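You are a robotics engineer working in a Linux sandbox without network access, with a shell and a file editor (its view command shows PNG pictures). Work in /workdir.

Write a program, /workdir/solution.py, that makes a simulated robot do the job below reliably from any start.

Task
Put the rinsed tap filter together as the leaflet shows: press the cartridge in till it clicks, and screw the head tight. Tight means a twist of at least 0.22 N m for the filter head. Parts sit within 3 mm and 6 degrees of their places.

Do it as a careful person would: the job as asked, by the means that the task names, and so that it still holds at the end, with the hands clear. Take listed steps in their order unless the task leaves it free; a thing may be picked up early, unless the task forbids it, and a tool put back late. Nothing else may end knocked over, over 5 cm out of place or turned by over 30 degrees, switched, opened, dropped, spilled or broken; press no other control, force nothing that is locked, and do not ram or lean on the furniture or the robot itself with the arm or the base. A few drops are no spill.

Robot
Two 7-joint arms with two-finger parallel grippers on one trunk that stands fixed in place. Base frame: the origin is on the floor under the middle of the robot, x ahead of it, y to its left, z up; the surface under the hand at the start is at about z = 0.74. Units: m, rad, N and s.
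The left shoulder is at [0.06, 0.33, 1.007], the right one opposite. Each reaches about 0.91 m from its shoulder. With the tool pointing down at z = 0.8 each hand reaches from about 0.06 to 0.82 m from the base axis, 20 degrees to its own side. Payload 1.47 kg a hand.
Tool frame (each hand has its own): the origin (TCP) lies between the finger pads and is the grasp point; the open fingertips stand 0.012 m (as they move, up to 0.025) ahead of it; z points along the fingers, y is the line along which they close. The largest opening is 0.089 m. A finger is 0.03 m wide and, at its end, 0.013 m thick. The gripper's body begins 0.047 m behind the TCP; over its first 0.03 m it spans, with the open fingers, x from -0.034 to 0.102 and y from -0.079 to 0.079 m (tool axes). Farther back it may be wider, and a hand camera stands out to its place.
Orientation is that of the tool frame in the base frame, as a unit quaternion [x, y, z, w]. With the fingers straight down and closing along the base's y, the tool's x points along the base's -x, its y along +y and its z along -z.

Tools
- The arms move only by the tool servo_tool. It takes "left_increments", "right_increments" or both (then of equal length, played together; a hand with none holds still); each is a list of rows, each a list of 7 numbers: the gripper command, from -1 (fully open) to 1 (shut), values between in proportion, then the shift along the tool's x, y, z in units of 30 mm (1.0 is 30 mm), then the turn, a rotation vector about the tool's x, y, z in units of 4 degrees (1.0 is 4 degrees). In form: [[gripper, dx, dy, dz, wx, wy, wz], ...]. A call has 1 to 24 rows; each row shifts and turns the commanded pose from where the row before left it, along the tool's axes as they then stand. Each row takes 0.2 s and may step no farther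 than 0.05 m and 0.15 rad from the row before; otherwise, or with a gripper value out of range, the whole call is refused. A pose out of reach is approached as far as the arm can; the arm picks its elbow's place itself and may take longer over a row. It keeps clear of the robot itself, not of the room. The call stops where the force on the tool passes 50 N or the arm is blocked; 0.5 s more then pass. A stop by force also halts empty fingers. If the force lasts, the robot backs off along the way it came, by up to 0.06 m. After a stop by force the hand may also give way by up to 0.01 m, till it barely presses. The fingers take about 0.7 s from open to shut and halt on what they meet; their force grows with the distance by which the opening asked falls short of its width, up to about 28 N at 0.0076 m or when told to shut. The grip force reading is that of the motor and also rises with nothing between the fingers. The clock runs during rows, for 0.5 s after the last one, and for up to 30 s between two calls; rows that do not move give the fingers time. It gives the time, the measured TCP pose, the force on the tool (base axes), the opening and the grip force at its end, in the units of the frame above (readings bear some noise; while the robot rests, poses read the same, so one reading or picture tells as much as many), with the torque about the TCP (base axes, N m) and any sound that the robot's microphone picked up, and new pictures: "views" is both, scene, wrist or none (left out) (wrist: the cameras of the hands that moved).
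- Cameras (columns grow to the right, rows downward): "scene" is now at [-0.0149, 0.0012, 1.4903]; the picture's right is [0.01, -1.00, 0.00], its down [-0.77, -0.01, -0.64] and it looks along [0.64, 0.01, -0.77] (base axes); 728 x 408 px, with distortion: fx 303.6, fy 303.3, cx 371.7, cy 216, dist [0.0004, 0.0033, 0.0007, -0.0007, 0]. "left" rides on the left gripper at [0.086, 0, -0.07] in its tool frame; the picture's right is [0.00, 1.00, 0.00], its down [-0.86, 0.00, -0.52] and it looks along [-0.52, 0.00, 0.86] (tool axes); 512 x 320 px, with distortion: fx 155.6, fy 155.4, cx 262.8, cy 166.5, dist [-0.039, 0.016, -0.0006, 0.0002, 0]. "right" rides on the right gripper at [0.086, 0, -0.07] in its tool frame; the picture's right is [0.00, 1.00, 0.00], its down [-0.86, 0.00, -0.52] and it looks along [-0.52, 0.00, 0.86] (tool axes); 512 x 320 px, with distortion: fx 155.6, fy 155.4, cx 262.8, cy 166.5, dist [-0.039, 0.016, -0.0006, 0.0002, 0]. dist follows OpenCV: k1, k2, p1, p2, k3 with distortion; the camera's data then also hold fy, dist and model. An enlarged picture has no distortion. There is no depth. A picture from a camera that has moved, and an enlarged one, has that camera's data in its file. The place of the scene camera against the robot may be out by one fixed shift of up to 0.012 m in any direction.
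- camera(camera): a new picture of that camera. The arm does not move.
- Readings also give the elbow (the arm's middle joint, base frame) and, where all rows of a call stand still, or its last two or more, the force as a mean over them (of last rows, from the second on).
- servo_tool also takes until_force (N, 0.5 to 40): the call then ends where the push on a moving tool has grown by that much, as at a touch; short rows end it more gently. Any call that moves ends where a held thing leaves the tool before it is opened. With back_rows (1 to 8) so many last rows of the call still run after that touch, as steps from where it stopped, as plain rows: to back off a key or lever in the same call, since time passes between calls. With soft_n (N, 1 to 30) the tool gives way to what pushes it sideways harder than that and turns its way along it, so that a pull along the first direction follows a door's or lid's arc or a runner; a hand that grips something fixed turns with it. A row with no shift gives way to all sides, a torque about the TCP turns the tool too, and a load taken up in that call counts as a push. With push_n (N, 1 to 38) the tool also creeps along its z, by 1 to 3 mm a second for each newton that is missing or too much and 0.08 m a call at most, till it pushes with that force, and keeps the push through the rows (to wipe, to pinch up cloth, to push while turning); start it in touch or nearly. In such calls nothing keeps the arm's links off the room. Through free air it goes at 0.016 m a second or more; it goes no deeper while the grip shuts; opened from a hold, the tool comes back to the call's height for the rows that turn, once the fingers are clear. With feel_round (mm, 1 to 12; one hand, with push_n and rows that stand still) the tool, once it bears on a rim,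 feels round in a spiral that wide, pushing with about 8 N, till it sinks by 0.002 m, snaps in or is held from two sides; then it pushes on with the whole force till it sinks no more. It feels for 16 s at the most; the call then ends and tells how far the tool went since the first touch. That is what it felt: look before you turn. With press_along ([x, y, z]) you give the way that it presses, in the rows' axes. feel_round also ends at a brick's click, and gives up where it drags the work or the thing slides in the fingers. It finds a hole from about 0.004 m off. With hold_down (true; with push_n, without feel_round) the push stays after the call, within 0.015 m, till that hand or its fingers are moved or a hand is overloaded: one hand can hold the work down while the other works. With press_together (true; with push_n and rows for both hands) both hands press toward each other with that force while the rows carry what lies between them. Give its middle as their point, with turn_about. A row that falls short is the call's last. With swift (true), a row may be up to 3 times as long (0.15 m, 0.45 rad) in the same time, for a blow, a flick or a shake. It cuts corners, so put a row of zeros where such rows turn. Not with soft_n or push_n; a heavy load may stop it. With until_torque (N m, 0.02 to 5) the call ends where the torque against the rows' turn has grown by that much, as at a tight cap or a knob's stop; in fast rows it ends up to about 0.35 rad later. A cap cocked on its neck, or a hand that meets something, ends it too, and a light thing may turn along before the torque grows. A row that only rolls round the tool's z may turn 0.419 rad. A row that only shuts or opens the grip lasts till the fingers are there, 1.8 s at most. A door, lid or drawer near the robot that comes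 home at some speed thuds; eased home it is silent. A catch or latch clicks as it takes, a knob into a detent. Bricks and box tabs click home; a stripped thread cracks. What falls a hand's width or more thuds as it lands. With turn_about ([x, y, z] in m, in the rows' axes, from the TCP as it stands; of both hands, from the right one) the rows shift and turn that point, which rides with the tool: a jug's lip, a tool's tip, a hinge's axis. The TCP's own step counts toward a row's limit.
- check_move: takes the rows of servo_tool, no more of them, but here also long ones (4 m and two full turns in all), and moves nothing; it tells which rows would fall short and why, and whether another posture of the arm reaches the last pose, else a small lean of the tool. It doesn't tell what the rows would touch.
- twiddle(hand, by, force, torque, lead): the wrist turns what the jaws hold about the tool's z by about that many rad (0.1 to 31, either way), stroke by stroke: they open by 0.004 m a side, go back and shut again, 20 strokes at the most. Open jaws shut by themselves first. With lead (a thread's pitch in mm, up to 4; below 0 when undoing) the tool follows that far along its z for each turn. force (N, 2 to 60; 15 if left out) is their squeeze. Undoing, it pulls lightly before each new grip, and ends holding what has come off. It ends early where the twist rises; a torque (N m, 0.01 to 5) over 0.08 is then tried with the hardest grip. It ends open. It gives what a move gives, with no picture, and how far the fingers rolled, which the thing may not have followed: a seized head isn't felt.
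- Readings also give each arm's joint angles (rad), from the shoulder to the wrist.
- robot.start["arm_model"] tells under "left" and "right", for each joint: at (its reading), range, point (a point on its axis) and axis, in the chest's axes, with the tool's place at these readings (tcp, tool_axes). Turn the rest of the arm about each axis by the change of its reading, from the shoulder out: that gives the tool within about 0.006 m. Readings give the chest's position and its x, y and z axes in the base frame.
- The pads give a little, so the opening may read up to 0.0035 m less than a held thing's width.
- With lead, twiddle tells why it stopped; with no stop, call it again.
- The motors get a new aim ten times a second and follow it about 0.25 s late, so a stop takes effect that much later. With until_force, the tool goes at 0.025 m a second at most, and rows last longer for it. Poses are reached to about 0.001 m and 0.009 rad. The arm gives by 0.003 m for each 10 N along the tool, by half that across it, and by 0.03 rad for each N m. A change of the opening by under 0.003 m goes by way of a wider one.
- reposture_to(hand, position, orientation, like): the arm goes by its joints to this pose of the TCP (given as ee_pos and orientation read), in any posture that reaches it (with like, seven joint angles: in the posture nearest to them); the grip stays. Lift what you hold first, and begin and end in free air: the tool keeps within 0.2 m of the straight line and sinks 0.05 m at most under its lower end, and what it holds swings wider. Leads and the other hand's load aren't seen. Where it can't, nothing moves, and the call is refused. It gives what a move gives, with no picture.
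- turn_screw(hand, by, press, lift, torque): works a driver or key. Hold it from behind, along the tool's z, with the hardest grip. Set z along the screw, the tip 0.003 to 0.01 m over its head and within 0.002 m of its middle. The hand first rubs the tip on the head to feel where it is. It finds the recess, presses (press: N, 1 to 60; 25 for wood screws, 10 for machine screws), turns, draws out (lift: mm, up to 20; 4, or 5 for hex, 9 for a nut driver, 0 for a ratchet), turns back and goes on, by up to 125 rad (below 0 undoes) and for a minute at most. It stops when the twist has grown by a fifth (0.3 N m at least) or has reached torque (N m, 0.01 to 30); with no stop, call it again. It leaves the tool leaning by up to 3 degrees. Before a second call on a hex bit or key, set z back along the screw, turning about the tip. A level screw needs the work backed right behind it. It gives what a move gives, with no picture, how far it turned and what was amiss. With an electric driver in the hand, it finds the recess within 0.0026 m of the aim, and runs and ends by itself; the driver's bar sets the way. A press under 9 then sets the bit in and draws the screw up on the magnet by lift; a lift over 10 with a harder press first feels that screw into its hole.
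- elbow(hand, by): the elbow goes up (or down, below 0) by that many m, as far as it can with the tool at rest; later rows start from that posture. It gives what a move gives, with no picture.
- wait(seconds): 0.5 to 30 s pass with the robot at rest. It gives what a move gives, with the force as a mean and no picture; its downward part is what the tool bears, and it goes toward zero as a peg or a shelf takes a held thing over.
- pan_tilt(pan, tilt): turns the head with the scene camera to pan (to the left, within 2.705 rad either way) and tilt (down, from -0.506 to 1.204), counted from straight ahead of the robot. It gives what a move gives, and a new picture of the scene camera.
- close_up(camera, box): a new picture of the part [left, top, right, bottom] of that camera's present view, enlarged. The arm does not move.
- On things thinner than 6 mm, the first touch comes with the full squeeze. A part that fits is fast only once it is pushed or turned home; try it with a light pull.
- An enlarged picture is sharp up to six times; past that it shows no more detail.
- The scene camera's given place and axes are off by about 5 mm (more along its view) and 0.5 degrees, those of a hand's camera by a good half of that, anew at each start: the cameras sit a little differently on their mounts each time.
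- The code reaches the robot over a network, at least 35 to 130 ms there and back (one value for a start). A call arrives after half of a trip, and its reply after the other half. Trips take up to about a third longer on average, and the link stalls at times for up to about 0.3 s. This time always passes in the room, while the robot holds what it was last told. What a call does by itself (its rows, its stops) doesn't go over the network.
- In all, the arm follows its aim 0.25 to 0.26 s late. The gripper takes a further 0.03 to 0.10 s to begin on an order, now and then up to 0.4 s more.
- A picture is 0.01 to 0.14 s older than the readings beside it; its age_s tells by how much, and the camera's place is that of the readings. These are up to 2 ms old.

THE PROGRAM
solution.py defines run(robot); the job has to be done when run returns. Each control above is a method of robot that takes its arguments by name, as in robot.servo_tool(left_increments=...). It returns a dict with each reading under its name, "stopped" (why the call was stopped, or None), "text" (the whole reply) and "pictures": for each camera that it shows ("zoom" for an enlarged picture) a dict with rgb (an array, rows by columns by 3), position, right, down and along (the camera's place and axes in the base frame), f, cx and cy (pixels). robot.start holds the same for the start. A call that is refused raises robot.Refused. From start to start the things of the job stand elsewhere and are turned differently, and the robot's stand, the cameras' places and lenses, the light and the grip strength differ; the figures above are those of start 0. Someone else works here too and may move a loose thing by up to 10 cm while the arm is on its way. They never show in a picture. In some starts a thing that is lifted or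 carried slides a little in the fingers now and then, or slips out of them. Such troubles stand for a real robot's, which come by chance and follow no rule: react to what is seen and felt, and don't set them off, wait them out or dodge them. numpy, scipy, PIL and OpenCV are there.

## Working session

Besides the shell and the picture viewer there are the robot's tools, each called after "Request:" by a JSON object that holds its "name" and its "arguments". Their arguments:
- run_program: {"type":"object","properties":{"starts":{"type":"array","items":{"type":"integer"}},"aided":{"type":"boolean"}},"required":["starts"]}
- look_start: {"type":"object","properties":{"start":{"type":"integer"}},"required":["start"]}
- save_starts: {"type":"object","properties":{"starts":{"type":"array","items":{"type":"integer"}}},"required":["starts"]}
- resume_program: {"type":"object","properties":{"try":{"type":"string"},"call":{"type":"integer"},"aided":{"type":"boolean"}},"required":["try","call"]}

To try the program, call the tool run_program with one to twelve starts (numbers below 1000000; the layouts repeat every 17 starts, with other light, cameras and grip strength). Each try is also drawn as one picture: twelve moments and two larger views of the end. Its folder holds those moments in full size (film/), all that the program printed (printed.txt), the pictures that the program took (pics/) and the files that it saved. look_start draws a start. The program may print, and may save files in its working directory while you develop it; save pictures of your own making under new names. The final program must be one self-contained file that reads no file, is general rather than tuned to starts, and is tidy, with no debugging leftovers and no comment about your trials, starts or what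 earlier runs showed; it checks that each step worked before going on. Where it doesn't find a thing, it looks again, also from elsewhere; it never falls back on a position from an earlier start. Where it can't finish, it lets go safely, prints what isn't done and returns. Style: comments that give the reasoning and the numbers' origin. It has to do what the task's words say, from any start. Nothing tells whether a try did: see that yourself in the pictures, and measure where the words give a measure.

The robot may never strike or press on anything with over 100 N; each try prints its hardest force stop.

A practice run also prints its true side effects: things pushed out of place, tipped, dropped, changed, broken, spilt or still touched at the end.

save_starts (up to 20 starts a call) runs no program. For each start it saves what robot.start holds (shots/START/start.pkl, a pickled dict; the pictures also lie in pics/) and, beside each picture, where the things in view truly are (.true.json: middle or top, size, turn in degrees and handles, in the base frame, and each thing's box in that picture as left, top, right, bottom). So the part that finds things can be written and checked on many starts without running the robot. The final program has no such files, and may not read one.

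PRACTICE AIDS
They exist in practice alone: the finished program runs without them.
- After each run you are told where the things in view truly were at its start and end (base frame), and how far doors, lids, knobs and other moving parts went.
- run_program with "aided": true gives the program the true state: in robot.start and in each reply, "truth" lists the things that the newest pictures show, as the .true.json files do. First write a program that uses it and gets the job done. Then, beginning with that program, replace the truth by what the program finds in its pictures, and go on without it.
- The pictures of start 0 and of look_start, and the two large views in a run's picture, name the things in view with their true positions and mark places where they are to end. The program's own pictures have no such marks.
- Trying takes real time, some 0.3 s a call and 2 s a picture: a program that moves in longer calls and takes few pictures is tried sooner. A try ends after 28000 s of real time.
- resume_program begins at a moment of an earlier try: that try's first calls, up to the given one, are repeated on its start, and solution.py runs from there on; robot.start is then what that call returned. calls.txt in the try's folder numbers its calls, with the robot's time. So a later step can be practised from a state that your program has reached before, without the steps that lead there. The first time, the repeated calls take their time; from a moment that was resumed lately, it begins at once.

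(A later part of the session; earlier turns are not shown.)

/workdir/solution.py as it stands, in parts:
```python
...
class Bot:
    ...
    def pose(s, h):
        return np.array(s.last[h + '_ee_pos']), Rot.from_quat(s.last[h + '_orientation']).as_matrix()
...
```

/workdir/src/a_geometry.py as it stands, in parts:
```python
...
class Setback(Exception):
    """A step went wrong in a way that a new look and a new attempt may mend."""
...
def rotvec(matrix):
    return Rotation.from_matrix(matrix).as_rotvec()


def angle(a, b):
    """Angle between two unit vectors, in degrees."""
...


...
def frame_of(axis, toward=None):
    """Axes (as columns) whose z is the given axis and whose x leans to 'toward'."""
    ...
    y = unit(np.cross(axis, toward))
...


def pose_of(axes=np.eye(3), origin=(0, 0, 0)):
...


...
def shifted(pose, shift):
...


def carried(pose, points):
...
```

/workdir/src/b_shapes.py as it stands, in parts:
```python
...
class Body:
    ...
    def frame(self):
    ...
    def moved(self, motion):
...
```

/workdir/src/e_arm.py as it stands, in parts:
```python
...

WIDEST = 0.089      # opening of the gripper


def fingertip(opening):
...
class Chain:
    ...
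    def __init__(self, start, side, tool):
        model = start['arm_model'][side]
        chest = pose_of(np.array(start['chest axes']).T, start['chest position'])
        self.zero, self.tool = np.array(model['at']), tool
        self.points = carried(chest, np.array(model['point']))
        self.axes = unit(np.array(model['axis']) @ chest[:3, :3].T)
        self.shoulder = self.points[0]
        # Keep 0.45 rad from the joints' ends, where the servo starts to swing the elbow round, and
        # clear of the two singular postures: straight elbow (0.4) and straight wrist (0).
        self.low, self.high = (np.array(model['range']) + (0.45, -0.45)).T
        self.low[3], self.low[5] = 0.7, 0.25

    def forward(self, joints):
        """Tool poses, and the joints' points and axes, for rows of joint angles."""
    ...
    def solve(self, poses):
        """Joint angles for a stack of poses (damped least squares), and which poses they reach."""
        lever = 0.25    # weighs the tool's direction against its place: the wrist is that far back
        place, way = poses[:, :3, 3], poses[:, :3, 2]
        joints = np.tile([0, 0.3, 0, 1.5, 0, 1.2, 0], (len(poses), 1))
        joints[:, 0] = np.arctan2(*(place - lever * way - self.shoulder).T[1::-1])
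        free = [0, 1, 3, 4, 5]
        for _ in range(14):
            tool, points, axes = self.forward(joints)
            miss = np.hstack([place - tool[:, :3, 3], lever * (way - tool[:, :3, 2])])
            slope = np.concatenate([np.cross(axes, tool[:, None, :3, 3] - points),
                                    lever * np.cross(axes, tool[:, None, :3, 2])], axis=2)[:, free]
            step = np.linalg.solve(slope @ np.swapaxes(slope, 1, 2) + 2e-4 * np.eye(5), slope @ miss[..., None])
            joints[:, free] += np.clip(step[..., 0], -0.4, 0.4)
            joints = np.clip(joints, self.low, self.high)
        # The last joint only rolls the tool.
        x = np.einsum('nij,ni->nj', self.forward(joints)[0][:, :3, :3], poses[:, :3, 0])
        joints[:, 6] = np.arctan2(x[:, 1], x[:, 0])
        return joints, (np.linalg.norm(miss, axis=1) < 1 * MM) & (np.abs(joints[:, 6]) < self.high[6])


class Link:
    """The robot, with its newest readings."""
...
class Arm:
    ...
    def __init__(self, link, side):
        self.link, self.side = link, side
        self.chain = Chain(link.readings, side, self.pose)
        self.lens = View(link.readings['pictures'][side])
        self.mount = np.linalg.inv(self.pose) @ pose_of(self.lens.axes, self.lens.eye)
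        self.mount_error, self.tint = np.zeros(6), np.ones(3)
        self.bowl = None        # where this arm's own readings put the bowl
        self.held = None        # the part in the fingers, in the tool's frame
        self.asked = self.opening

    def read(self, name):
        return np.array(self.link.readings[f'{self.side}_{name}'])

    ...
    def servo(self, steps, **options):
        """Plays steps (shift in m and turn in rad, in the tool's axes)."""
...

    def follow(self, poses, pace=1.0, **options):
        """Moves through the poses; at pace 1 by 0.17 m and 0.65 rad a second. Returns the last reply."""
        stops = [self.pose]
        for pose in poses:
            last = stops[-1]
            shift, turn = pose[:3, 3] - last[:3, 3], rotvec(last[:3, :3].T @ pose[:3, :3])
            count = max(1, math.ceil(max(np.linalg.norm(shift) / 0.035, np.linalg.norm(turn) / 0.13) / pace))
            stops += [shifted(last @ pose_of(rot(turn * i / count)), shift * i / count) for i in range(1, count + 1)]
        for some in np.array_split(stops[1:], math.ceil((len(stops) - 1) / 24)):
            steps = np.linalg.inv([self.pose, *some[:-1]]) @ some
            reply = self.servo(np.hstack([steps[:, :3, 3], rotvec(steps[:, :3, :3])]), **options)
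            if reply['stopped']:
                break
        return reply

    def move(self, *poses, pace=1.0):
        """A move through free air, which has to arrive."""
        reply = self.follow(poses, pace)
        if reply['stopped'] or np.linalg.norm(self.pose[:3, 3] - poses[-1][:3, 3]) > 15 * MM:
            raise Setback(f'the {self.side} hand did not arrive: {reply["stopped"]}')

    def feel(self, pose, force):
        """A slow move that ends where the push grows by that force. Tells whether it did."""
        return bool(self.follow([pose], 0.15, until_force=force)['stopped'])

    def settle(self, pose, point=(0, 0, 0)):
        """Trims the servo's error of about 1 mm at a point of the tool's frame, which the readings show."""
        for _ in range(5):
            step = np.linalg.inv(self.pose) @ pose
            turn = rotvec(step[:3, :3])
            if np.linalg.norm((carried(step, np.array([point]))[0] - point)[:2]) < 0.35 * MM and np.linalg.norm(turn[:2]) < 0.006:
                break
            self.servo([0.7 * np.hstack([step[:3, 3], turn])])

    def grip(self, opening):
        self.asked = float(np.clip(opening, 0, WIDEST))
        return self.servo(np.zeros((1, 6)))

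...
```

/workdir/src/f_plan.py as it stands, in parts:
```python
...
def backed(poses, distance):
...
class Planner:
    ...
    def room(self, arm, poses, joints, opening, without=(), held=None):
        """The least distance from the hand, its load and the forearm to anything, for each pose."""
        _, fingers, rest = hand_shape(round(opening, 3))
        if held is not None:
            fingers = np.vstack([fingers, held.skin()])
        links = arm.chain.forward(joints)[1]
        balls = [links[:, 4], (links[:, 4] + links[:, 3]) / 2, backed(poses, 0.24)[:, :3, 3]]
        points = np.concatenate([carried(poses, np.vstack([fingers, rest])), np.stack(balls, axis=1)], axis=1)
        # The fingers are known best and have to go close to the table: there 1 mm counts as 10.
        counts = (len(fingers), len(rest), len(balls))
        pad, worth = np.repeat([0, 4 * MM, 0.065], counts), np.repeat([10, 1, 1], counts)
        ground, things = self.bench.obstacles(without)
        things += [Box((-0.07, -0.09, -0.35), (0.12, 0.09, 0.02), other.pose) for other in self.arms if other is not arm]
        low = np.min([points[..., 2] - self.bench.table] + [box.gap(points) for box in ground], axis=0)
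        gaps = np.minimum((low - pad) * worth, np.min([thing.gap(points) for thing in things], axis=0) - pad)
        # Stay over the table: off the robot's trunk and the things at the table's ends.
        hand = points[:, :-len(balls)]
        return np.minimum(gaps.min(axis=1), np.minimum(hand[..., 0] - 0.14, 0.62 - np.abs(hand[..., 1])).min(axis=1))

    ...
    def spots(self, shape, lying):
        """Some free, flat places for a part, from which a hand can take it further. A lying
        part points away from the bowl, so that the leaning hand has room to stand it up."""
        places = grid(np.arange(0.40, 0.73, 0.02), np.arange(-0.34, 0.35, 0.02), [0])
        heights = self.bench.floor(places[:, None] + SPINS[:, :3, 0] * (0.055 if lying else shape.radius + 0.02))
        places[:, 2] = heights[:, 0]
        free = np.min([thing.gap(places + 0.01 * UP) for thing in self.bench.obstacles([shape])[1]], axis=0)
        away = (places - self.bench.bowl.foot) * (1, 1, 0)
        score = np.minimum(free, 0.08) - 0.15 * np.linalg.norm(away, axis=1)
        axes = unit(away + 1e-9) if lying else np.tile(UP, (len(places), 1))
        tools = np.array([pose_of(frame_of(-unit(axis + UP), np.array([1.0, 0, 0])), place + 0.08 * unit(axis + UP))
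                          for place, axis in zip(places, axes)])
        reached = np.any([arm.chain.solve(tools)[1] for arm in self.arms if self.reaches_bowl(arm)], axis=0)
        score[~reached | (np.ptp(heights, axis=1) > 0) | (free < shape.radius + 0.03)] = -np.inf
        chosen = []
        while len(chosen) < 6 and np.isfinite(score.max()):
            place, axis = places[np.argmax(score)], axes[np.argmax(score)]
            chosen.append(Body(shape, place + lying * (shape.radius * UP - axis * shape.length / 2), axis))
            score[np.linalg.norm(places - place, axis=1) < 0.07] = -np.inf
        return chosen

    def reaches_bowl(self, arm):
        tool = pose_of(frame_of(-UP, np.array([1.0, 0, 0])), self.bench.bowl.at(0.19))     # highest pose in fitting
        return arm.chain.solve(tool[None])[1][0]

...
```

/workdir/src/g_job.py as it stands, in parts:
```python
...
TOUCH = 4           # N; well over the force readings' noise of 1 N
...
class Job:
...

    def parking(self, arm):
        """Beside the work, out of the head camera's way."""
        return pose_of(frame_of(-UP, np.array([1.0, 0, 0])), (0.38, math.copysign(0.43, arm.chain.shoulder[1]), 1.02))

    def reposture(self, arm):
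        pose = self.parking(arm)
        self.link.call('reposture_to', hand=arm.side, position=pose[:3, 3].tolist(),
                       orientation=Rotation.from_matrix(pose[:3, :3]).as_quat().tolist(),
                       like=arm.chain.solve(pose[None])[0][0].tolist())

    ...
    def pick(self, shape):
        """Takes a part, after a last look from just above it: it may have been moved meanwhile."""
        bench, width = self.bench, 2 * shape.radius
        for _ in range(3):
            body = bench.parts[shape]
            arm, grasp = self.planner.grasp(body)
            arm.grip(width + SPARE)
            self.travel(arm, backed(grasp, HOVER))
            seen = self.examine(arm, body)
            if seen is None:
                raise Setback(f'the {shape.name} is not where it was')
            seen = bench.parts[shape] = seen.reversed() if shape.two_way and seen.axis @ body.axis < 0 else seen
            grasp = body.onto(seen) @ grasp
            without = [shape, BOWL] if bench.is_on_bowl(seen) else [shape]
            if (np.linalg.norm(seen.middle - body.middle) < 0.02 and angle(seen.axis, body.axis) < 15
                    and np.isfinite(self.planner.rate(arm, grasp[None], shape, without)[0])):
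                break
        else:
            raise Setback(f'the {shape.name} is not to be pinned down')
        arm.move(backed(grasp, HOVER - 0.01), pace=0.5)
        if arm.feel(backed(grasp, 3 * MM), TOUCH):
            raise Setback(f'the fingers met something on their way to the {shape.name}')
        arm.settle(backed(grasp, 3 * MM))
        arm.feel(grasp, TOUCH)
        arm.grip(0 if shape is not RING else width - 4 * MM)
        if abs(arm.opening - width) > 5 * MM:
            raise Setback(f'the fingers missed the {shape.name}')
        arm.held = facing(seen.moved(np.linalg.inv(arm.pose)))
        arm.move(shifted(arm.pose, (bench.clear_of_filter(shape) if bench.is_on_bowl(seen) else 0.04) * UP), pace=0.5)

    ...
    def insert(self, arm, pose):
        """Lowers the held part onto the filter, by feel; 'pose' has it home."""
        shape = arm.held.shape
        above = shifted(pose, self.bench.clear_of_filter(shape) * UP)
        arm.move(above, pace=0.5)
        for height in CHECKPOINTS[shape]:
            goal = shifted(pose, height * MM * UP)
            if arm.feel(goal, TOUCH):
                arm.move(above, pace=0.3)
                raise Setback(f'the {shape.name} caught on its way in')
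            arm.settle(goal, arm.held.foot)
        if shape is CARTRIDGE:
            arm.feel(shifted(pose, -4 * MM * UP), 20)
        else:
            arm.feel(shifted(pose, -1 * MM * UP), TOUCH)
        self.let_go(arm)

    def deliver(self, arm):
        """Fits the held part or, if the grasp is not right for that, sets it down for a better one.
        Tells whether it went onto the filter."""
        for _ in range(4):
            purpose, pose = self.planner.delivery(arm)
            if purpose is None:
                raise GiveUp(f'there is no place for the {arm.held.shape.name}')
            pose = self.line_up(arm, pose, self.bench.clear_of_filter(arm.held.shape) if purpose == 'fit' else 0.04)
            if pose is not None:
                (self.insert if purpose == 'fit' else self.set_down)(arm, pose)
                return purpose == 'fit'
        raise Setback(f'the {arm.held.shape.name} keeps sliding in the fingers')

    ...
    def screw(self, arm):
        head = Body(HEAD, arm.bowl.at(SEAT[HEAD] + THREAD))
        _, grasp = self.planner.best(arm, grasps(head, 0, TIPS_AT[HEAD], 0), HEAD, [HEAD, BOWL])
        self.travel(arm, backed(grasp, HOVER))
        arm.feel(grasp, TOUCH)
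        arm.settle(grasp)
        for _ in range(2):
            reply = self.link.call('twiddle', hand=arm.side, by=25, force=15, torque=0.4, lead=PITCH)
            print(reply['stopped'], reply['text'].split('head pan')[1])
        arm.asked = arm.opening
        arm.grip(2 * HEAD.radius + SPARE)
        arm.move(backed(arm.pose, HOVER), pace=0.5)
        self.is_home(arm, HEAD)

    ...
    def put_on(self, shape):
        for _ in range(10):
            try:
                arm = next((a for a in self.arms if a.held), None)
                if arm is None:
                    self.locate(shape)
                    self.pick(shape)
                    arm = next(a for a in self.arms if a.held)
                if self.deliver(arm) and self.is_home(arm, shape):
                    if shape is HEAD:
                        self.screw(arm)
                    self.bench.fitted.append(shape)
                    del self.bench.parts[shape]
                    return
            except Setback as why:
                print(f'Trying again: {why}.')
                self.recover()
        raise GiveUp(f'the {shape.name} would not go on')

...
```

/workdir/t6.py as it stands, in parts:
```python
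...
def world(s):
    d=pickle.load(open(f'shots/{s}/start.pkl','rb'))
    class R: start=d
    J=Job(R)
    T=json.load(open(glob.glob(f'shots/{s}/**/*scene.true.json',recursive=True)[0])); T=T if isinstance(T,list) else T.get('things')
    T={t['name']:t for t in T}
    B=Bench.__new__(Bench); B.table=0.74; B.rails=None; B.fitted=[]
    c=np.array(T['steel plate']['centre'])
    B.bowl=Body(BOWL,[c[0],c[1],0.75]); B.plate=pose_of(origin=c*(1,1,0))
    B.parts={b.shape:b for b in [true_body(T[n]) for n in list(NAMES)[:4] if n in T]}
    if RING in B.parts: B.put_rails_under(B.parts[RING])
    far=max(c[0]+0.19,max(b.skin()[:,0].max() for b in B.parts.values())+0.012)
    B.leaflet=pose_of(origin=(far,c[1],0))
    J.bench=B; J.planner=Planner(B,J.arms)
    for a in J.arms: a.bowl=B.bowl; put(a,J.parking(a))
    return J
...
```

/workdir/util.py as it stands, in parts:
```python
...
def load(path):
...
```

```bash
cd /workdir && cat > debug.py <<'E'


# ======== debug instrumentation (not part of the final program)
import pickle, traceback
np.set_printoptions(precision=1, suppress=True, linewidth=200)
_N={'cartridge':'filter cartridge','sleeve':'mesh sleeve','head':'filter head','ring':'sealing ring','bowl':'filter bowl'}
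_L=[None]; _calls=[0]; _views=[]
def _t(): return f"[{_calls[0]} {_L[0].readings['time']:.0f}s]"
def _b(b):
    return 'None' if b is None else f"{b.shape.name} mid{b.middle*1000} tilt{angle(b.axis,UP):.1f}"
def _err(b):
    if b is None: return ''
    for t in _L[0].readings.get('truth') or []:
        if t['name']==_N[b.shape.name]: return f" ERR{(b.middle-t['centre'])*1000} truetilt {t['tilt']}"
    return ''
def _wrap(cls,name,after):
    f=getattr(cls,name)
    def g(self,*a,**k):
        r=f(self,*a,**k); after(self,r,*a,**k); return r
    setattr(cls,name,g)
_call=Link.call
def _c(self,control,**k):
    _L[0]=self; _calls[0]+=1
    r=_call(self,control,**k)
    for l in r['text'].split('\n'):
        if l.startswith('heard') or 'out of reach' in l or (l.startswith('stopped') and 'as much as was asked' not in l): print(_t(),'   !!',control,l[:200])
    return r
Link.call=_c
_sure=[]
_conf=confirm
def confirm(view,guess,*a,**k):
    r=_conf(view,guess,*a,**k); _sure.append(round(float(r[1]),2)); return r
def _s():
    s=list(_sure); _sure.clear(); return s
_wrap(Job,'spot',lambda s,r,v,sh: print(_t(),'spot',sh.name,r,_s(),_b(s.bench.parts.get(sh)),_err(s.bench.parts.get(sh))))
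_wrap(Job,'examine',lambda s,r,arm,b: print(_t(),'examine',arm.side,_s(),_b(r),_err(r),'| from bowl',None if r is None else (r.foot-arm.bowl.at(SEAT[r.shape]))*1000))
_ch=Job.check_hold
def _check(self,arm):
    b=arm.held; _ch(self,arm); h=arm.held
    print(_t(),'hold',_s(),'foot',h.foot*1000,'axis',np.degrees(h.axis[:2]),'moved',(h.middle-b.middle)*1000,f'{angle(h.axis,b.axis):.1f}',_err(h.moved(arm.pose)),'open',arm.opening,arm.read('grip_force'))
Job.check_hold=_check
_wrap(Job,'calibrate',lambda s,r,arm: print(_t(),'calib',arm.side,_b(arm.bowl),_err(arm.bowl),arm.mount_error*1000,(arm.tint*100)))
_wrap(Job,'find_bench',lambda s,r: print(_t(),'bench',round(s.bench.sure,2),_b(s.bench.bowl),'leaflet',s.bench.leaflet[:2,3]*1000,np.degrees(rotvec(s.bench.leaflet[:3,:3])[2]).round(1)))
def _d(arm,p): return f"{arm.side} {p[:3,3]*1000} lean {angle(p[:3,2],-UP):.0f} q{arm.chain.solve(p[None])[0][0]}"
_wrap(Planner,'grasp',lambda s,r,b: print(_t(),'GRASP',b.shape.name,_d(*r)))
_wrap(Planner,'delivery',lambda s,r,arm: print(_t(),'DELIVER',r[0],_d(arm,r[1]) if r[0] else ''))
def _pe(arm,p):
    return f"miss{(arm.pose[:3,3]-p[:3,3])*1000} rot{np.degrees(rotvec(arm.pose[:3,:3]@p[:3,:3].T))} F{arm.read('force')}"
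_wrap(Arm,'feel',lambda s,r,p,f: print(_t(),'  feel',r,f"z{s.pose[2,3]*1000:.1f}",_pe(s,p)))
_wrap(Arm,'settle',lambda s,r,p,*a: print(_t(),'  settle',_pe(s,p)))
def _tr(s,r,arm,p):
    q=arm.chain.solve(p[None])[0][0]; d=arm.read('joint angles')-q
    if np.abs(d).max()>0.4: print(_t(),'  travel drift',arm.side,d,'elbow',arm.read('elbow')*1000)
_wrap(Job,'travel',_tr)
_wrap(Arm,'look',lambda s,r,*a,**k: _views.append((_calls[0],r)))
_run=run
def run(robot):
    try: _run(robot)
    except Exception: traceback.print_exc(limit=-4,file=__import__('sys').stdout)
    print(_t(),'END')
E
cat > build.sh <<'E'
#!/bin/bash
cd /workdir
if [ "$1" = final ]; then cat src/[a-z]_*.py > solution.py; else cat src/[a-z]_*.py debug.py > solution.py; fi
python3 -m py_compile solution.py && wc -l solution.py
E
chmod +x build.sh; ./build.sh
```

```text
1412 solution.py
```

Request:
{"name": "run_program", "arguments": {"starts": [3], "aided": true}}

```text
start 3: the program ran to its end; ended at 52 s after 20 calls; force stops 0; side effects: none; picture: runs/014_start3/film.png
truly, at the start (base frame, m): mesh sleeve middle [0.462, 0.182, 0.786], turned 161.0 degrees; sealing ring middle [0.51, -0.08, 0.76], turned -90.0 degrees; filter cartridge middle [0.661, 0.01, 0.791], turned 138.0 degrees; filter head middle [0.416, -0.039, 0.768], turned -60.0 degrees; filter bowl middle [0.555, 0.04, 0.782], turned -90.0 degrees; steel plate middle [0.555, 0.04, 0.751], turned -90.0 degrees
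truly, at the end (base frame, m): mesh sleeve middle [0.462, 0.182, 0.786], turned 161.0 degrees; sealing ring middle [0.51, -0.08, 0.76], turned -90.0 degrees; filter cartridge middle [0.661, 0.01, 0.791], turned 138.0 degrees; filter head middle [0.416, -0.039, 0.768], turned -60.0 degrees; filter bowl middle [0.555, 0.04, 0.782], turned -90.0 degrees; steel plate middle [0.555, 0.04, 0.751], turned -90.0 degrees; tap filter leaflet middle [0.853, 0.15, 0.873], turned -93.0 degrees
[4 8s] bench 0.54 bowl mid[566.4  38.2 782. ] tilt0.0 leaflet [778.1 150.7] -3.3
[5 8s] spot cartridge True [0.84, 0.74, 0.4, 0.38] cartridge mid[674.1   7.1 791.5] tilt0.8  ERR[13.1 -2.9  0.5] truetilt 0
[5 8s] spot sleeve True [0.66, 0.67, 0.56, 0.55] sleeve mid[472.6 182.3 786.8] tilt2.5  ERR[10.6  0.3  0.8] truetilt 0
[5 8s] spot ring True [0.8] ring mid[524.2 -83.2 755.1] tilt6.3  ERR[14.2 -3.2 -4.9] truetilt 0
[5 8s] spot head True [0.88, 0.79, 0.76, 0.76] head mid[424.4 -40.5 767.9] tilt0.9  ERR[ 8.4 -1.5 -0.1] truetilt 0
[9 36s]   travel drift right [-0.5  0.1  0.7  0.  -0.5 -0.   0.3] elbow [ 299.9 -301.  1182.1]
[12 41s]   travel drift right [-0.3  0.1  0.7 -0.  -0.5  0.1  0.2] elbow [ 290.2 -207.5 1147.1]
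[15 46s]   travel drift right [-0.5  0.1  0.7 -0.  -0.5  0.2  0.2] elbow [ 270.1 -206.1 1179.1]
[18 50s]   travel drift right [-0.7  0.3  1.1 -0.1 -0.8  0.2  0.4] elbow [ 296.5 -298.9 1180.6]
[20 51s] calib right bowl mid[554.   39.5 781.6] tilt0.0  ERR[-1.  -0.5 -0.4] truetilt 0 [ 3.   1.1 -5.4 -3.6  0.3  1.7] [ 98.5 100.  103.7]
Traceback (most recent call last):
  File "solution.py", line 1341, in run
    self.calibrate(arm)
    ~~~~~~~~~~~~~~^^^^^
  File "solution.py", line 1371, in g
    r=f(self,*a,**k); after(self,r,*a,**k); return r
  File "solution.py", line 1162, in calibrate
    self.travel(arm, self.planner.viewpoint(arm, bowl.at(0.04), roll, distance, aside))
                     ~~~~~~~~~~~~~~~~~~~~~~^^^^^^^^^^^^^^^^^^^^^^^^^^^^^^^^^^^^^^^^^^^
  File "solution.py", line 1038, in viewpoint
    raise Setback(f'the {arm.side} hand cannot look there')
<run_path>.Setback: the left hand cannot look there
[20 51s] END
```

```bash
cd /workdir && python3 - <<'E'
s=open('/workdir/src/g_job.py').read()
a=s.index("    def parking(self"); b=s.index("    def reposture")
s=s[:a]+s[b:]
s=s.replace("self.parking(arm)","arm.parking")
open('/workdir/src/g_job.py','w').write(s)
s=open('/workdir/src/e_arm.py').read()
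s=s.replace("        self.asked = self.opening\n","""        self.asked = self.opening
        # Beside the work, out of the way of the other hand and of the head's camera.
        self.parking = pose_of(HANGING, (0.38, math.copysign(0.43, self.chain.shoulder[1]), 1.02))
""")
s=s.replace("WIDEST = 0.089      # opening of the gripper\n","WIDEST = 0.089                                      # opening of the gripper\nHANGING = frame_of(-UP, np.array([1.0, 0, 0]))      # tool down, camera ahead: the wrist in mid-range\n")
open('/workdir/src/e_arm.py','w').write(s)
s=open('/workdir/src/f_plan.py').read()
s=s.replace("other.pose) for other","other.parking) for other").replace("frame_of(-UP, np.array([1.0, 0, 0]))","HANGING").replace("np.array([1.0, 0, 0])","HANGING[:, 0]")
open('/workdir/src/f_plan.py','w').write(s)
E
sed -i 's/J.parking(a)/a.parking/g' t6.py; ./build.sh
```

```text
1411 solution.py
```

Request:
{"name": "run_program", "arguments": {"starts": [3], "aided": true}}

```text
start 3: the program ran to its end; ended at 343 s after 154 calls; force stops 0; side effects: filter bowl tipped; picture: runs/015_start3/film.png
truly, at the start (base frame, m): mesh sleeve middle [0.462, 0.182, 0.786], turned 161.0 degrees; sealing ring middle [0.51, -0.08, 0.76], turned -90.0 degrees; filter cartridge middle [0.661, 0.01, 0.791], turned 138.0 degrees; filter head middle [0.416, -0.039, 0.768], turned -60.0 degrees; filter bowl middle [0.555, 0.04, 0.782], turned -90.0 degrees; steel plate middle [0.555, 0.04, 0.751], turned -90.0 degrees
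truly, at the end (base frame, m): mesh sleeve middle [0.462, 0.182, 0.786], turned 161.0 degrees; sealing ring middle [0.51, -0.08, 0.76], turned -90.0 degrees; filter cartridge middle [0.69, -0.138, 0.766], turned 68.0 degrees; filter head middle [0.416, -0.039, 0.768], turned -60.0 degrees; steel plate middle [0.555, 0.04, 0.751], turned -90.0 degrees; filter bowl middle [0.708, -0.143, 0.767], turned -105.0 degrees; tap filter leaflet middle [0.853, 0.15, 0.873], turned -93.0 degrees
r than a row can; nothing moved.
[130 282s]    !! servo_tool left hand out of reach, approached as far as the arm can: row 1 (row 1: joint 7 at its end (1 is at the shoulder); short by 0.018 m and 0.052 rad)
Trying again: servo_tool was refused: row 1 steps farther than a row can; nothing moved.
[132 282s]    !! servo_tool left hand out of reach, approached as far as the arm can: row 1 (row 1: joint 7 at its end (1 is at the shoulder); short by 0.01 m and 0.035 rad)
Trying again: servo_tool was refused: row 1 steps farther than a row can; nothing moved.
[138 298s] spot cartridge False [0.46, 0.24, 0.23, 0.23, 0.25] cartridge mid[ 690.5 -137.3  765. ] tilt94.0  ERR[ 0.5  0.7 -1. ] truetilt 92
[138 298s] spot sleeve True [0.72] sleeve mid[460.1 183.7 786.9] tilt2.6  ERR[-1.9  1.7  0.9] truetilt 0
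[138 298s] spot ring True [0.81] ring mid[506.8 -81.  762.2] tilt5.6  ERR[-3.2 -1.   2.2] truetilt 0
[138 298s] spot head True [0.87] head mid[412.1 -39.  768. ] tilt1.0  ERR[-3.9 -0.   0. ] truetilt 0
[139 298s] spot cartridge False [0.39, 0.2, 0.2, 0.2, 0.18] cartridge mid[ 690.5 -137.3  765. ] tilt94.0  ERR[ 0.5  0.7 -1. ] truetilt 92
[142 316s] spot cartridge True [0.58, 0.58, 0.58, 0.58, 0.31] cartridge mid[ 689.5 -138.   764. ] tilt92.1  ERR[-0.5 -0.  -2. ] truetilt 92
[142 316s] GRASP cartridge left [ 666.8 -131.9  773.9] lean 47 q[ 0.6  1.   0.   1.4 -1.5  0.3 -1.7]
[146 333s]    !! servo_tool left hand out of reach, approached as far as the arm can: row 7 (row 7: joint 7 at its end (1 is at the shoulder); short by 0.002 m and 0.07 rad)
[146 333s]   travel drift left [ 0.1 -0.  -0.2 -0.  -0.  -0.  -1.2] elbow [ 233.7  166.4 1188. ]
[148 334s] examine left [0.45, 0.37, 0.46, 0.46, 0.38, 0.41] None  | from bowl None
Trying again: the cartridge is not where it was.
[151 340s]    !! servo_tool left hand out of reach, approached as far as the arm can: row 1 (row 1: joint 7 at its end (1 is at the shoulder); short by 0.02 m and 0.105 rad)
Trying again: servo_tool was refused: row 1 steps farther than a row can; nothing moved.
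Traceback (most recent call last):
  File "solution.py", line 1409, in run
    try: _run(robot)
         ~~~~^^^^^^^
  File "solution.py", line 1351, in run
    Job(robot).run()
    ~~~~~~~~~~~~~~^^
  File "solution.py", line 1345, in run
    self.put_on(shape)
    ~~~~~~~~~~~^^^^^^^
  File "solution.py", line 1332, in put_on
    raise GiveUp(f'the {shape.name} would not go on')
<run_path>.GiveUp: the cartridge would not go on
[154 343s] END
```

```bash
cd /workdir && sed -n 6,62p runs/015_start3/printed.txt | cut -c1-230
```

```text
[9 36s]   travel drift right [-0.5  0.1  0.7  0.  -0.5 -0.   0.3] elbow [ 298.1 -303.7 1185.2]
[12 42s]   travel drift right [-0.3  0.1  0.7 -0.  -0.5  0.1  0.2] elbow [ 290.4 -214.9 1160.8]
[15 47s]   travel drift right [-0.5  0.1  0.7 -0.  -0.5  0.2  0.2] elbow [ 269.3 -210.6 1179.6]
[18 52s]   travel drift right [-0.8  0.3  1.1 -0.  -0.8  0.2  0.4] elbow [ 297.7 -308.1 1187.5]
[20 53s] calib right bowl mid[554.   39.5 782. ] tilt0.0  ERR[-1.  -0.5  0. ] truetilt 0 [ 3.3  0.4 -5.6 -8.5 -0.2  1.4] [ 98.5 100.  104.8]
[25 73s]    !! servo_tool left hand out of reach, approached as far as the arm can: row 16 (row 16: joint 7 at its end (1 is at the shoulder); short by 0.002 m and 0.122 rad)
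[25 73s]   travel drift left [ 1.   1.2 -1.9 -0.1  1.5  0.9  0.8] elbow [ 129.3   40.2 1035.5]
[30 86s]   travel drift left [ 0.9  1.  -1.8 -0.1  1.6  0.5 -2.2] elbow [  96.9   39.8 1027.4]
[33 91s]   travel drift left [ 0.7  0.7 -1.8 -0.1  1.4  0.5 -0.5] elbow [ 203.6   83.6 1097.8]
[36 96s]   travel drift left [ 0.9  0.8 -1.6 -0.1  1.2  0.8  0.9] elbow [ 216.9   91.3 1090.3]
[41 110s]    !! servo_tool left hand out of reach, approached as far as the arm can: row 15 (row 15: joint 7 at its end (1 is at the shoulder); short by 0.0 m and 0.122 rad)
[41 110s]   travel drift left [-1.   1.1  1.9 -0.1 -1.5  0.9 -0.8] elbow [ 344.2  411.  1037. ]
[43 112s] calib left bowl mid[555.5  40.5 781.3] tilt0.0  ERR[ 0.5  0.5 -0.7] truetilt 0 [ 0.5  0.5 -2.1 -4.6  2.9 -1.4] [ 99.8 100.  103.9]
[48 131s] spot cartridge True [0.84] cartridge mid[661.8   8.4 791.5] tilt0.9  ERR[ 0.8 -1.6  0.5] truetilt 0
[48 131s] spot sleeve True [0.69] sleeve mid[460.2 183.6 786.8] tilt2.3  ERR[-1.8  1.6  0.8] truetilt 0
[48 131s] spot ring True [0.79] ring mid[512.4 -81.7 754.6] tilt5.1  ERR[ 2.4 -1.7 -5.4] truetilt 0
[48 131s] spot head True [0.85] head mid[412.2 -39.1 767.9] tilt0.8  ERR[-3.8 -0.1 -0.1] truetilt 0
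[48 131s] GRASP cartridge left [662.5   8.5 836.1] lean 1 q[ 0.5  0.9  0.   1.1  0.   1.2 -0.1]
[53 142s] examine left [0.9] cartridge mid[661.8  10.3 791.2] tilt0.2  ERR[0.8 0.3 0.2] truetilt 0 | from bowl [106.4 -30.1  -5.7]
[55 146s]   feel False z838.0 miss[-1.1  0.4 -0.7] rot[ 0.3 -0.2 -0. ] F[-0.4 -0.3 -0.1]
[60 150s]   settle miss[ 0.1 -0.1  0.3] rot[ 0.4 -0.1  0.4] F[ 0.1 -0.4 -1.2]
[61 151s]   feel False z835.8 miss[-0.   0.4  0.1] rot[-0.2 -0.1 -0. ] F[ 0.8 -0.3  0.1]
[63 153s] DELIVER fit left [555.5  40.9 841.6] lean 0 q[ 0.5  0.5  0.   1.8  0.   0.9 -0. ]
[66 158s] hold [0.89] foot [-0.7  0.2 86.7] axis [ 0.3 -0.7] moved [-0.6 -0.5  0.5] 0.9  ERR[-0.   0.9 -1.5] truetilt 1 open 0.03 28.3
[68 162s]   feel False z857.2 miss[ 0.1  0.1 -0.8] rot[-0.   0.1 -0. ] F[ 0.   0.7 -0.7]
[68 162s]   settle miss[ 0.1  0.1 -0.8] rot[-0.   0.1 -0. ] F[ 0.   0.7 -0.7]
[69 163s]   feel False z844.6 miss[ 1.5 -1.2  6.6] rot[-0.1 -0.2 -0. ] F[ 1.1 -0.6  7.4]
[73 167s] examine left [0.86] cartridge mid[557.   39.2 800.1] tilt1.4  ERR[1.  0.2 0.1] truetilt 2 | from bowl [ 0.6 -0.9  3.3]
[75 173s] spot cartridge True [0.73] cartridge mid[555.5  39.6 798.8] tilt5.0  ERR[-0.5  0.6 -1.2] truetilt 2
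[75 173s] spot sleeve True [0.68] sleeve mid[459.7 183.5 787. ] tilt3.1  ERR[-2.3  1.5  1. ] truetilt 0
[75 173s] spot ring True [0.79] ring mid[506.9 -80.8 762. ] tilt5.0  ERR[-3.1 -0.8  2. ] truetilt 0
[75 173s] spot head True [0.86] head mid[412.1 -39.1 767.9] tilt0.8  ERR[-3.9 -0.1 -0.1] truetilt 0
[75 173s] GRASP cartridge left [559.2  38.4 843.1] lean 5 q[0.5 0.6 0.  1.6 0.  1.  0.1]
[79 181s] examine left [0.89] cartridge mid[556.6  39.4 799.7] tilt1.8  ERR[ 0.6  0.4 -0.3] truetilt 2 | from bowl [-0.  -0.5  2.9]
[81 185s]   feel False z847.3 miss[-1.3 -0.2  0.1] rot[-0.1  0.   0.5] F[0.  0.5 0.6]
[86 189s]   settle miss[-0.   0.2 -0.1] rot[ 0.2 -0.3  0.3] F[0.9 0.1 0.2]
[87 190s]   feel False z844.4 miss[ 0.3 -0.4  0.2] rot[ 0.2  0.2 -0.3] F[-0.8  1.1 -0.9]
[89 192s] DELIVER fit left [555.3  39.9 841.7] lean 0 q[0.5 0.5 0.  1.8 0.  0.9 0.1]
[92 195s] hold [0.47, 0.46, 0.55, 0.44] foot [-61.1  -0.1  76. ] axis [41.6 -0.2] moved [-31.    0.4   2.6] 46.7  ERR[-24.6  18.4  -2.8] truetilt 0 open 0.03 28.3
[92 195s] DELIVER stand left [ 687.3 -137.   836.7] lean 46 q[ 0.6  0.9  0.   1.3 -1.1  0.3 -1.4]
[94 207s]   travel drift left [ 0.3  0.  -0.4  0.1  0.6 -0.2  2.2] elbow [ 225.6  135.6 1161.4]
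[96 208s] hold [0.69] foot [-55.3  -0.5  70.6] axis [40.7 -0.1] moved [ 5.2 -0.2 -6. ] 1.2  ERR[-18.6   5.7 -16.7] truetilt 47 open 0.03 27.8
[96 208s] DELIVER stand left [ 688.9 -137.6  829. ] lean 45 q[ 0.6  0.9  0.   1.3 -1.1  0.3 -1.3]
[97 210s]   travel drift left [ 0.3  0.  -0.4  0.1  0.5 -0.1  2.1] elbow [ 227.6  138.1 1157.6]
[99 212s] hold [0.69] foot [-55.6  -0.6  70.4] axis [41.  0.] moved [-0.1 -0.1 -0. ] 0.4  ERR[-19.7   5.3 -16.3] truetilt 46 open 0.03 28.0
[100 214s]   feel False z826.5 miss[0.6 0.3 0.5] rot[ 0.  0. -0.] F[-0.3 -0.5  0.7]
[107 232s] spot cartridge False [0.18, 0.23, 0.23, 0.25, 0.15] cartridge mid[ 700.6 -139.7  779. ] tilt0.0  ERR[10.6 -1.7 13. ] truetilt 92
[107 232s] spot sleeve True [0.69] sleeve mid[459.9 183.4 787.1] tilt3.3  ERR[-2.1  1.4  1.1] truetilt 0
[107 232s] spot ring True [0.8] ring mid[507.  -81.  761.9] tilt5.2  ERR[-3.  -1.   1.9] truetilt 0
[107 232s] spot head True [0.84] head mid[412.2 -39.1 767.9] tilt0.8  ERR[-3.8 -0.1 -0.1] truetilt 0
[108 232s] spot cartridge False [0.15, 0.2, 0.2, 0.2, 0.19] cartridge mid[ 700.6 -139.7  779. ] tilt0.0  ERR[10.6 -1.7 13. ] truetilt 92
[111 250s] spot cartridge True [-0.0, 0.6, 0.58, 0.6, 0.57] cartridge mid[ 690.5 -137.3  765. ] tilt94.0  ERR[ 0.5  0.7 -1. ] truetilt 92
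[111 250s] GRASP cartridge left [ 667.4 -131.6  774. ] lean 49 q[ 0.7  1.   0.   1.4 -1.6  0.3 -1.8]
[115 267s]    !! servo_tool left hand out of reach, approached as far as the arm can: row 9 (row 9: joint 7 at its end (1 is at the shoulder); short by 0.003 m and 0.14 rad)
[115 267s]   travel drift left [ 0.2  0.  -0.3 -0.  -0.  -0.1 -1.1] elbow [ 219.8  151.6 1185.3]
[117 268s] examine left [0.46, 0.37, 0.47, 0.47, 0.38, 0.41] None  | from bowl None
Trying again: the cartridge is not where it was.
```

View /workdir/runs/015_start3/film.png

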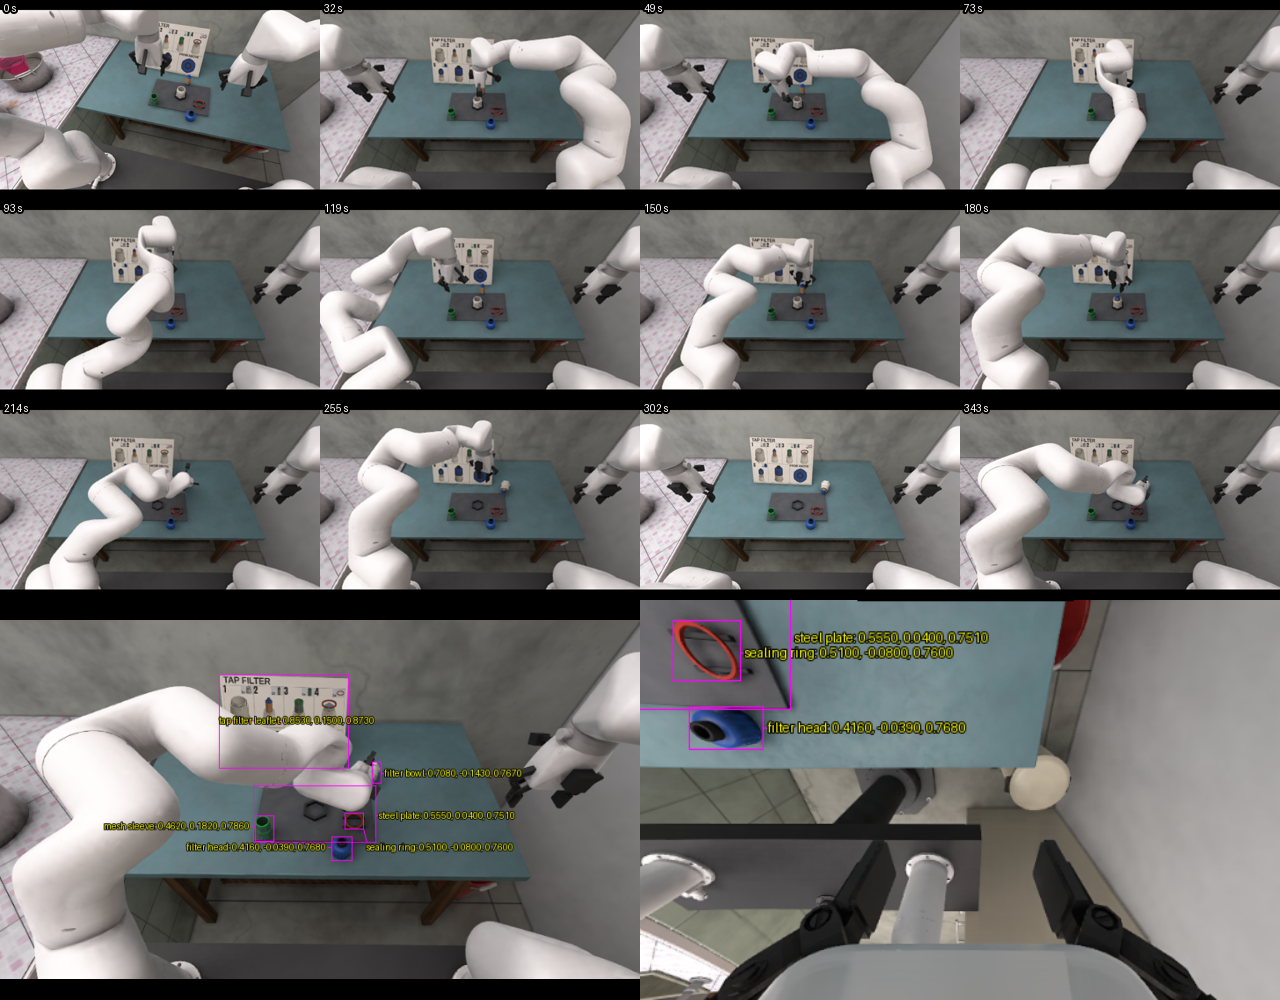

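```bash
cd /workdir && cat > t5.py <<'E'
from dev import *
d=pickle.load(open('shots/3/start.pkl','rb'))
class R: start=d
L=Link(R)
for side in ('left','right'):
    A=Arm(L,side); C=A.chain
    print(d['arm_model'][side]['axis'],d['arm_model'][side]['at'],d['arm_model'][side]['range'][6], d['arm_model'][side]['tool_axes'])
    q,ok=C.solve(A.pose[None]); print(q,ok,np.abs(C.forward(q)[0][0]-A.pose).max())
    for r in (-130,-60,0,60,130):
        p=pose_of(frame_of(-UP,rot(UP*np.radians(r))[:,0]),(0.55,0.04,0.9))
        q,ok=C.solve(p[None]); print(r,q,ok,np.abs(C.forward(q)[0][0]-p).max())
E
python3 t5.py
```

```text
[[0.0, 0.0, -1.0], [0.6358, 0.7719, 0.0], [0.2112, -0.1739, -0.9618], [0.4291, 0.9006, -0.0687], [-0.8652, 0.4317, 0.2552], [0.4465, 0.8948, 0.0], [0.0, 0.0, 1.0]] [0.68906, -0.27716, -0.25377, 2.09823, -0.07103, 1.31284, -2.67908] [-3.05433, 3.05433] [[-1.0, 0.0003, 0.0], [0.0003, 1.0, 0.0], [0.0, 0.0, -1.0]]
[[ 0.4  -0.27  0.    2.1   0.    1.31  2.74]] [False] 0.7166971130771108
-130 [[ 0.53  0.39  0.    1.72 -0.    1.03  1.73]] [ True] 1.6983524393781684
-60 [[ 0.53  0.39  0.    1.72 -0.    1.03  0.51]] [ True] 0.8450392905407322
0 [[ 0.53  0.39  0.    1.72 -0.    1.03 -0.53]] [ True] 0.8763277332710342
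60 [[ 0.53  0.39  0.    1.72 -0.    1.03 -1.58]] [ True] 1.7213670238117666
130 [[ 0.53  0.39  0.    1.72 -0.    1.03 -2.8 ]] [False] 0.5717672214355458
[[0.0, 0.0, 1.0], [-0.9898, 0.1427, 0.0], [-0.0643, -0.4461, 0.8927], [-0.5418, 0.7668, 0.3442], [0.7353, 0.6308, -0.2478], [-0.6511, 0.759, -0.0001], [0.0002, 0.0, -1.0]] [1.42768, -0.46757, -0.869, 2.15304, -0.36338, 1.32017, -2.43247] [-3.05433, 3.05433] [[-1.0, 0.0002, -0.0002], [0.0002, 1.0, 0.0], [0.0002, 0.0, -1.0]]
[[ 0.39 -0.28  0.    2.17 -0.    1.25 -2.75]] [False] 0.00044016538776237013
-130 [[ 0.65  0.55  0.    1.49 -0.    1.11  2.92]] [False] 0.0004538941445164646
-60 [[ 0.65  0.55  0.    1.49 -0.    1.11  1.69]] [ True] 0.00029373621151006517
0 [[ 0.65  0.55  0.    1.49 -0.    1.11  0.65]] [ True] 0.00014736473418756196
60 [[ 0.65  0.55  0.    1.49 -0.    1.11 -0.4 ]] [ True] 8.84381347616911e-05
130 [[ 0.65  0.55  0.    1.49 -0.    1.11 -1.62]] [ True] 0.00028814224278282446
```

```bash
cd /workdir && python3 - <<'E'
s=open('/workdir/src/e_arm.py').read()
s=s.replace("        self.shoulder = self.points[0]\n","        self.shoulder = self.points[0]\n        self.sense = np.sign(self.axes[0, 2])       # the left arm is a mirror image\n")
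s=s.replace("joints[:, 0] = np.arctan2(","joints[:, 0] = self.sense * np.arctan2(").replace("joints[:, 6] = np.arctan2(","joints[:, 6] = self.sense * np.arctan2(")
a=s.index("    def follow(self"); b=s.index("    def feel(self")
s=s[:a]+'''    def follow(self, poses, pace=1.0, **options):
        """Moves through the poses, at pace 1 by 0.17 m and 0.65 rad a second, till it is stopped or
        falls short. Returns the last reply."""
        while True:
            stops = [self.pose]
            for pose in poses:
                last = stops[-1]
                shift, turn = pose[:3, 3] - last[:3, 3], rotvec(last[:3, :3].T @ pose[:3, :3])
                count = max(1, math.ceil(max(np.linalg.norm(shift) / 0.035, np.linalg.norm(turn) / 0.13) / pace))
                stops += [shifted(last @ pose_of(rot(turn * i / count)), shift * i / count) for i in range(1, count + 1)]
            stops, poses = stops[:25], stops[25:]       # a call takes 24 rows
            steps = np.linalg.inv(stops[:-1]) @ stops[1:]
            reply = self.servo(np.hstack([steps[:, :3, 3], rotvec(steps[:, :3, :3])]), **options)
            if not poses or reply['stopped'] or not self.is_near(stops[-1]):
                return reply

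    def is_near(self, pose):
        miss = np.linalg.inv(pose) @ self.pose
        return np.linalg.norm(miss[:3, 3]) < 15 * MM and np.linalg.norm(rotvec(miss[:3, :3])) < 0.07

    def move(self, *poses, pace=1.0):
        """A move through free air, which has to arrive."""
        reply = self.follow(poses, pace)
        if reply['stopped'] or not self.is_near(poses[-1]):
            raise Setback(f'the {self.side} hand did not arrive ({reply["stopped"] or "out of reach"})')

'''+s[b:]
a=s.index("    def settle(self"); b=s.index("    def grip(self")
s=s[:a]+'''    def settle(self, pose, within, point=(0, 0, 0)):
        """Trims the servo's sideways error of about 1 mm, which the readings show, at a point of the tool's frame."""
        for _ in range(5):
            step = np.linalg.inv(self.pose) @ pose
            turn = rotvec(step[:3, :3])
            if np.linalg.norm((carried(step, np.array([point]))[0] - point)[:2]) < within and np.linalg.norm(turn[:2]) < 0.01:
                break
            self.servo([0.7 * np.hstack([step[:3, 3], turn])])

    def press(self, force):
        """Pushes along the tool with that force for a moment. Tells whether something clicked."""
        return 'snap' in self.servo(np.zeros((8, 6)), push_n=force)['text']

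'''+s[b:]
open('/workdir/src/e_arm.py','w').write(s)
s=open('/workdir/src/g_job.py').read()
s=s.replace("arm.settle(backed(grasp, 3 * MM))","arm.settle(backed(grasp, 3 * MM), 0.8 * MM)").replace("arm.settle(goal, arm.held.foot)","arm.settle(goal, 0.35 * MM, arm.held.foot)").replace("arm.settle(grasp)","arm.settle(grasp, 0.35 * MM)")
s=s.replace("""        if shape is CARTRIDGE:
            arm.feel(shifted(pose, -4 * MM * UP), 20)
        else:
            arm.feel(shifted(pose, -1 * MM * UP), TOUCH)
""","""        arm.feel(shifted(pose, -1 * MM * UP), TOUCH)
        if shape is CARTRIDGE:
            any(arm.press(force) for force in (14, 20, 26))
""")
s=s.replace("        for _ in range(10):\n            try:","        for _ in range(4):\n            try:")
open('/workdir/src/g_job.py','w').write(s)
s=open('/workdir/debug.py').read()
s=s.replace("def _tr(","_wrap(Arm,'press',lambda s,r,f: print(_t(),'  press',f,r,f'z{s.pose[2,3]*1000:.1f}',s.read('force')))\ndef _tr(")
open('/workdir/debug.py','w').write(s)
E
./build.sh; python3 t5.py | head -7
```

```text
1421 solution.py
[[0.0, 0.0, -1.0], [0.6358, 0.7719, 0.0], [0.2112, -0.1739, -0.9618], [0.4291, 0.9006, -0.0687], [-0.8652, 0.4317, 0.2552], [0.4465, 0.8948, 0.0], [0.0, 0.0, 1.0]] [0.68906, -0.27716, -0.25377, 2.09823, -0.07103, 1.31284, -2.67908] [-3.05433, 3.05433] [[-1.0, 0.0003, 0.0], [0.0003, 1.0, 0.0], [0.0, 0.0, -1.0]]
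[[ 0.4  -0.27  0.    2.1   0.    1.31 -2.74]] [False] 0.00024485201758986386
-130 [[ 0.53  0.39  0.    1.72 -0.    1.03 -1.73]] [ True] 0.00015505721297411762
-60 [[ 0.53  0.39  0.    1.72 -0.    1.03 -0.51]] [ True] 6.42776378638743e-05
0 [[ 0.53  0.39  0.    1.72 -0.    1.03  0.53]] [ True] 6.723442477252206e-05
60 [[ 0.53  0.39  0.    1.72 -0.    1.03  1.58]] [ True] 0.00013362648740888883
130 [[ 0.53  0.39  0.    1.72 -0.    1.03  2.8 ]] [False] 0.00025482684124594063
```

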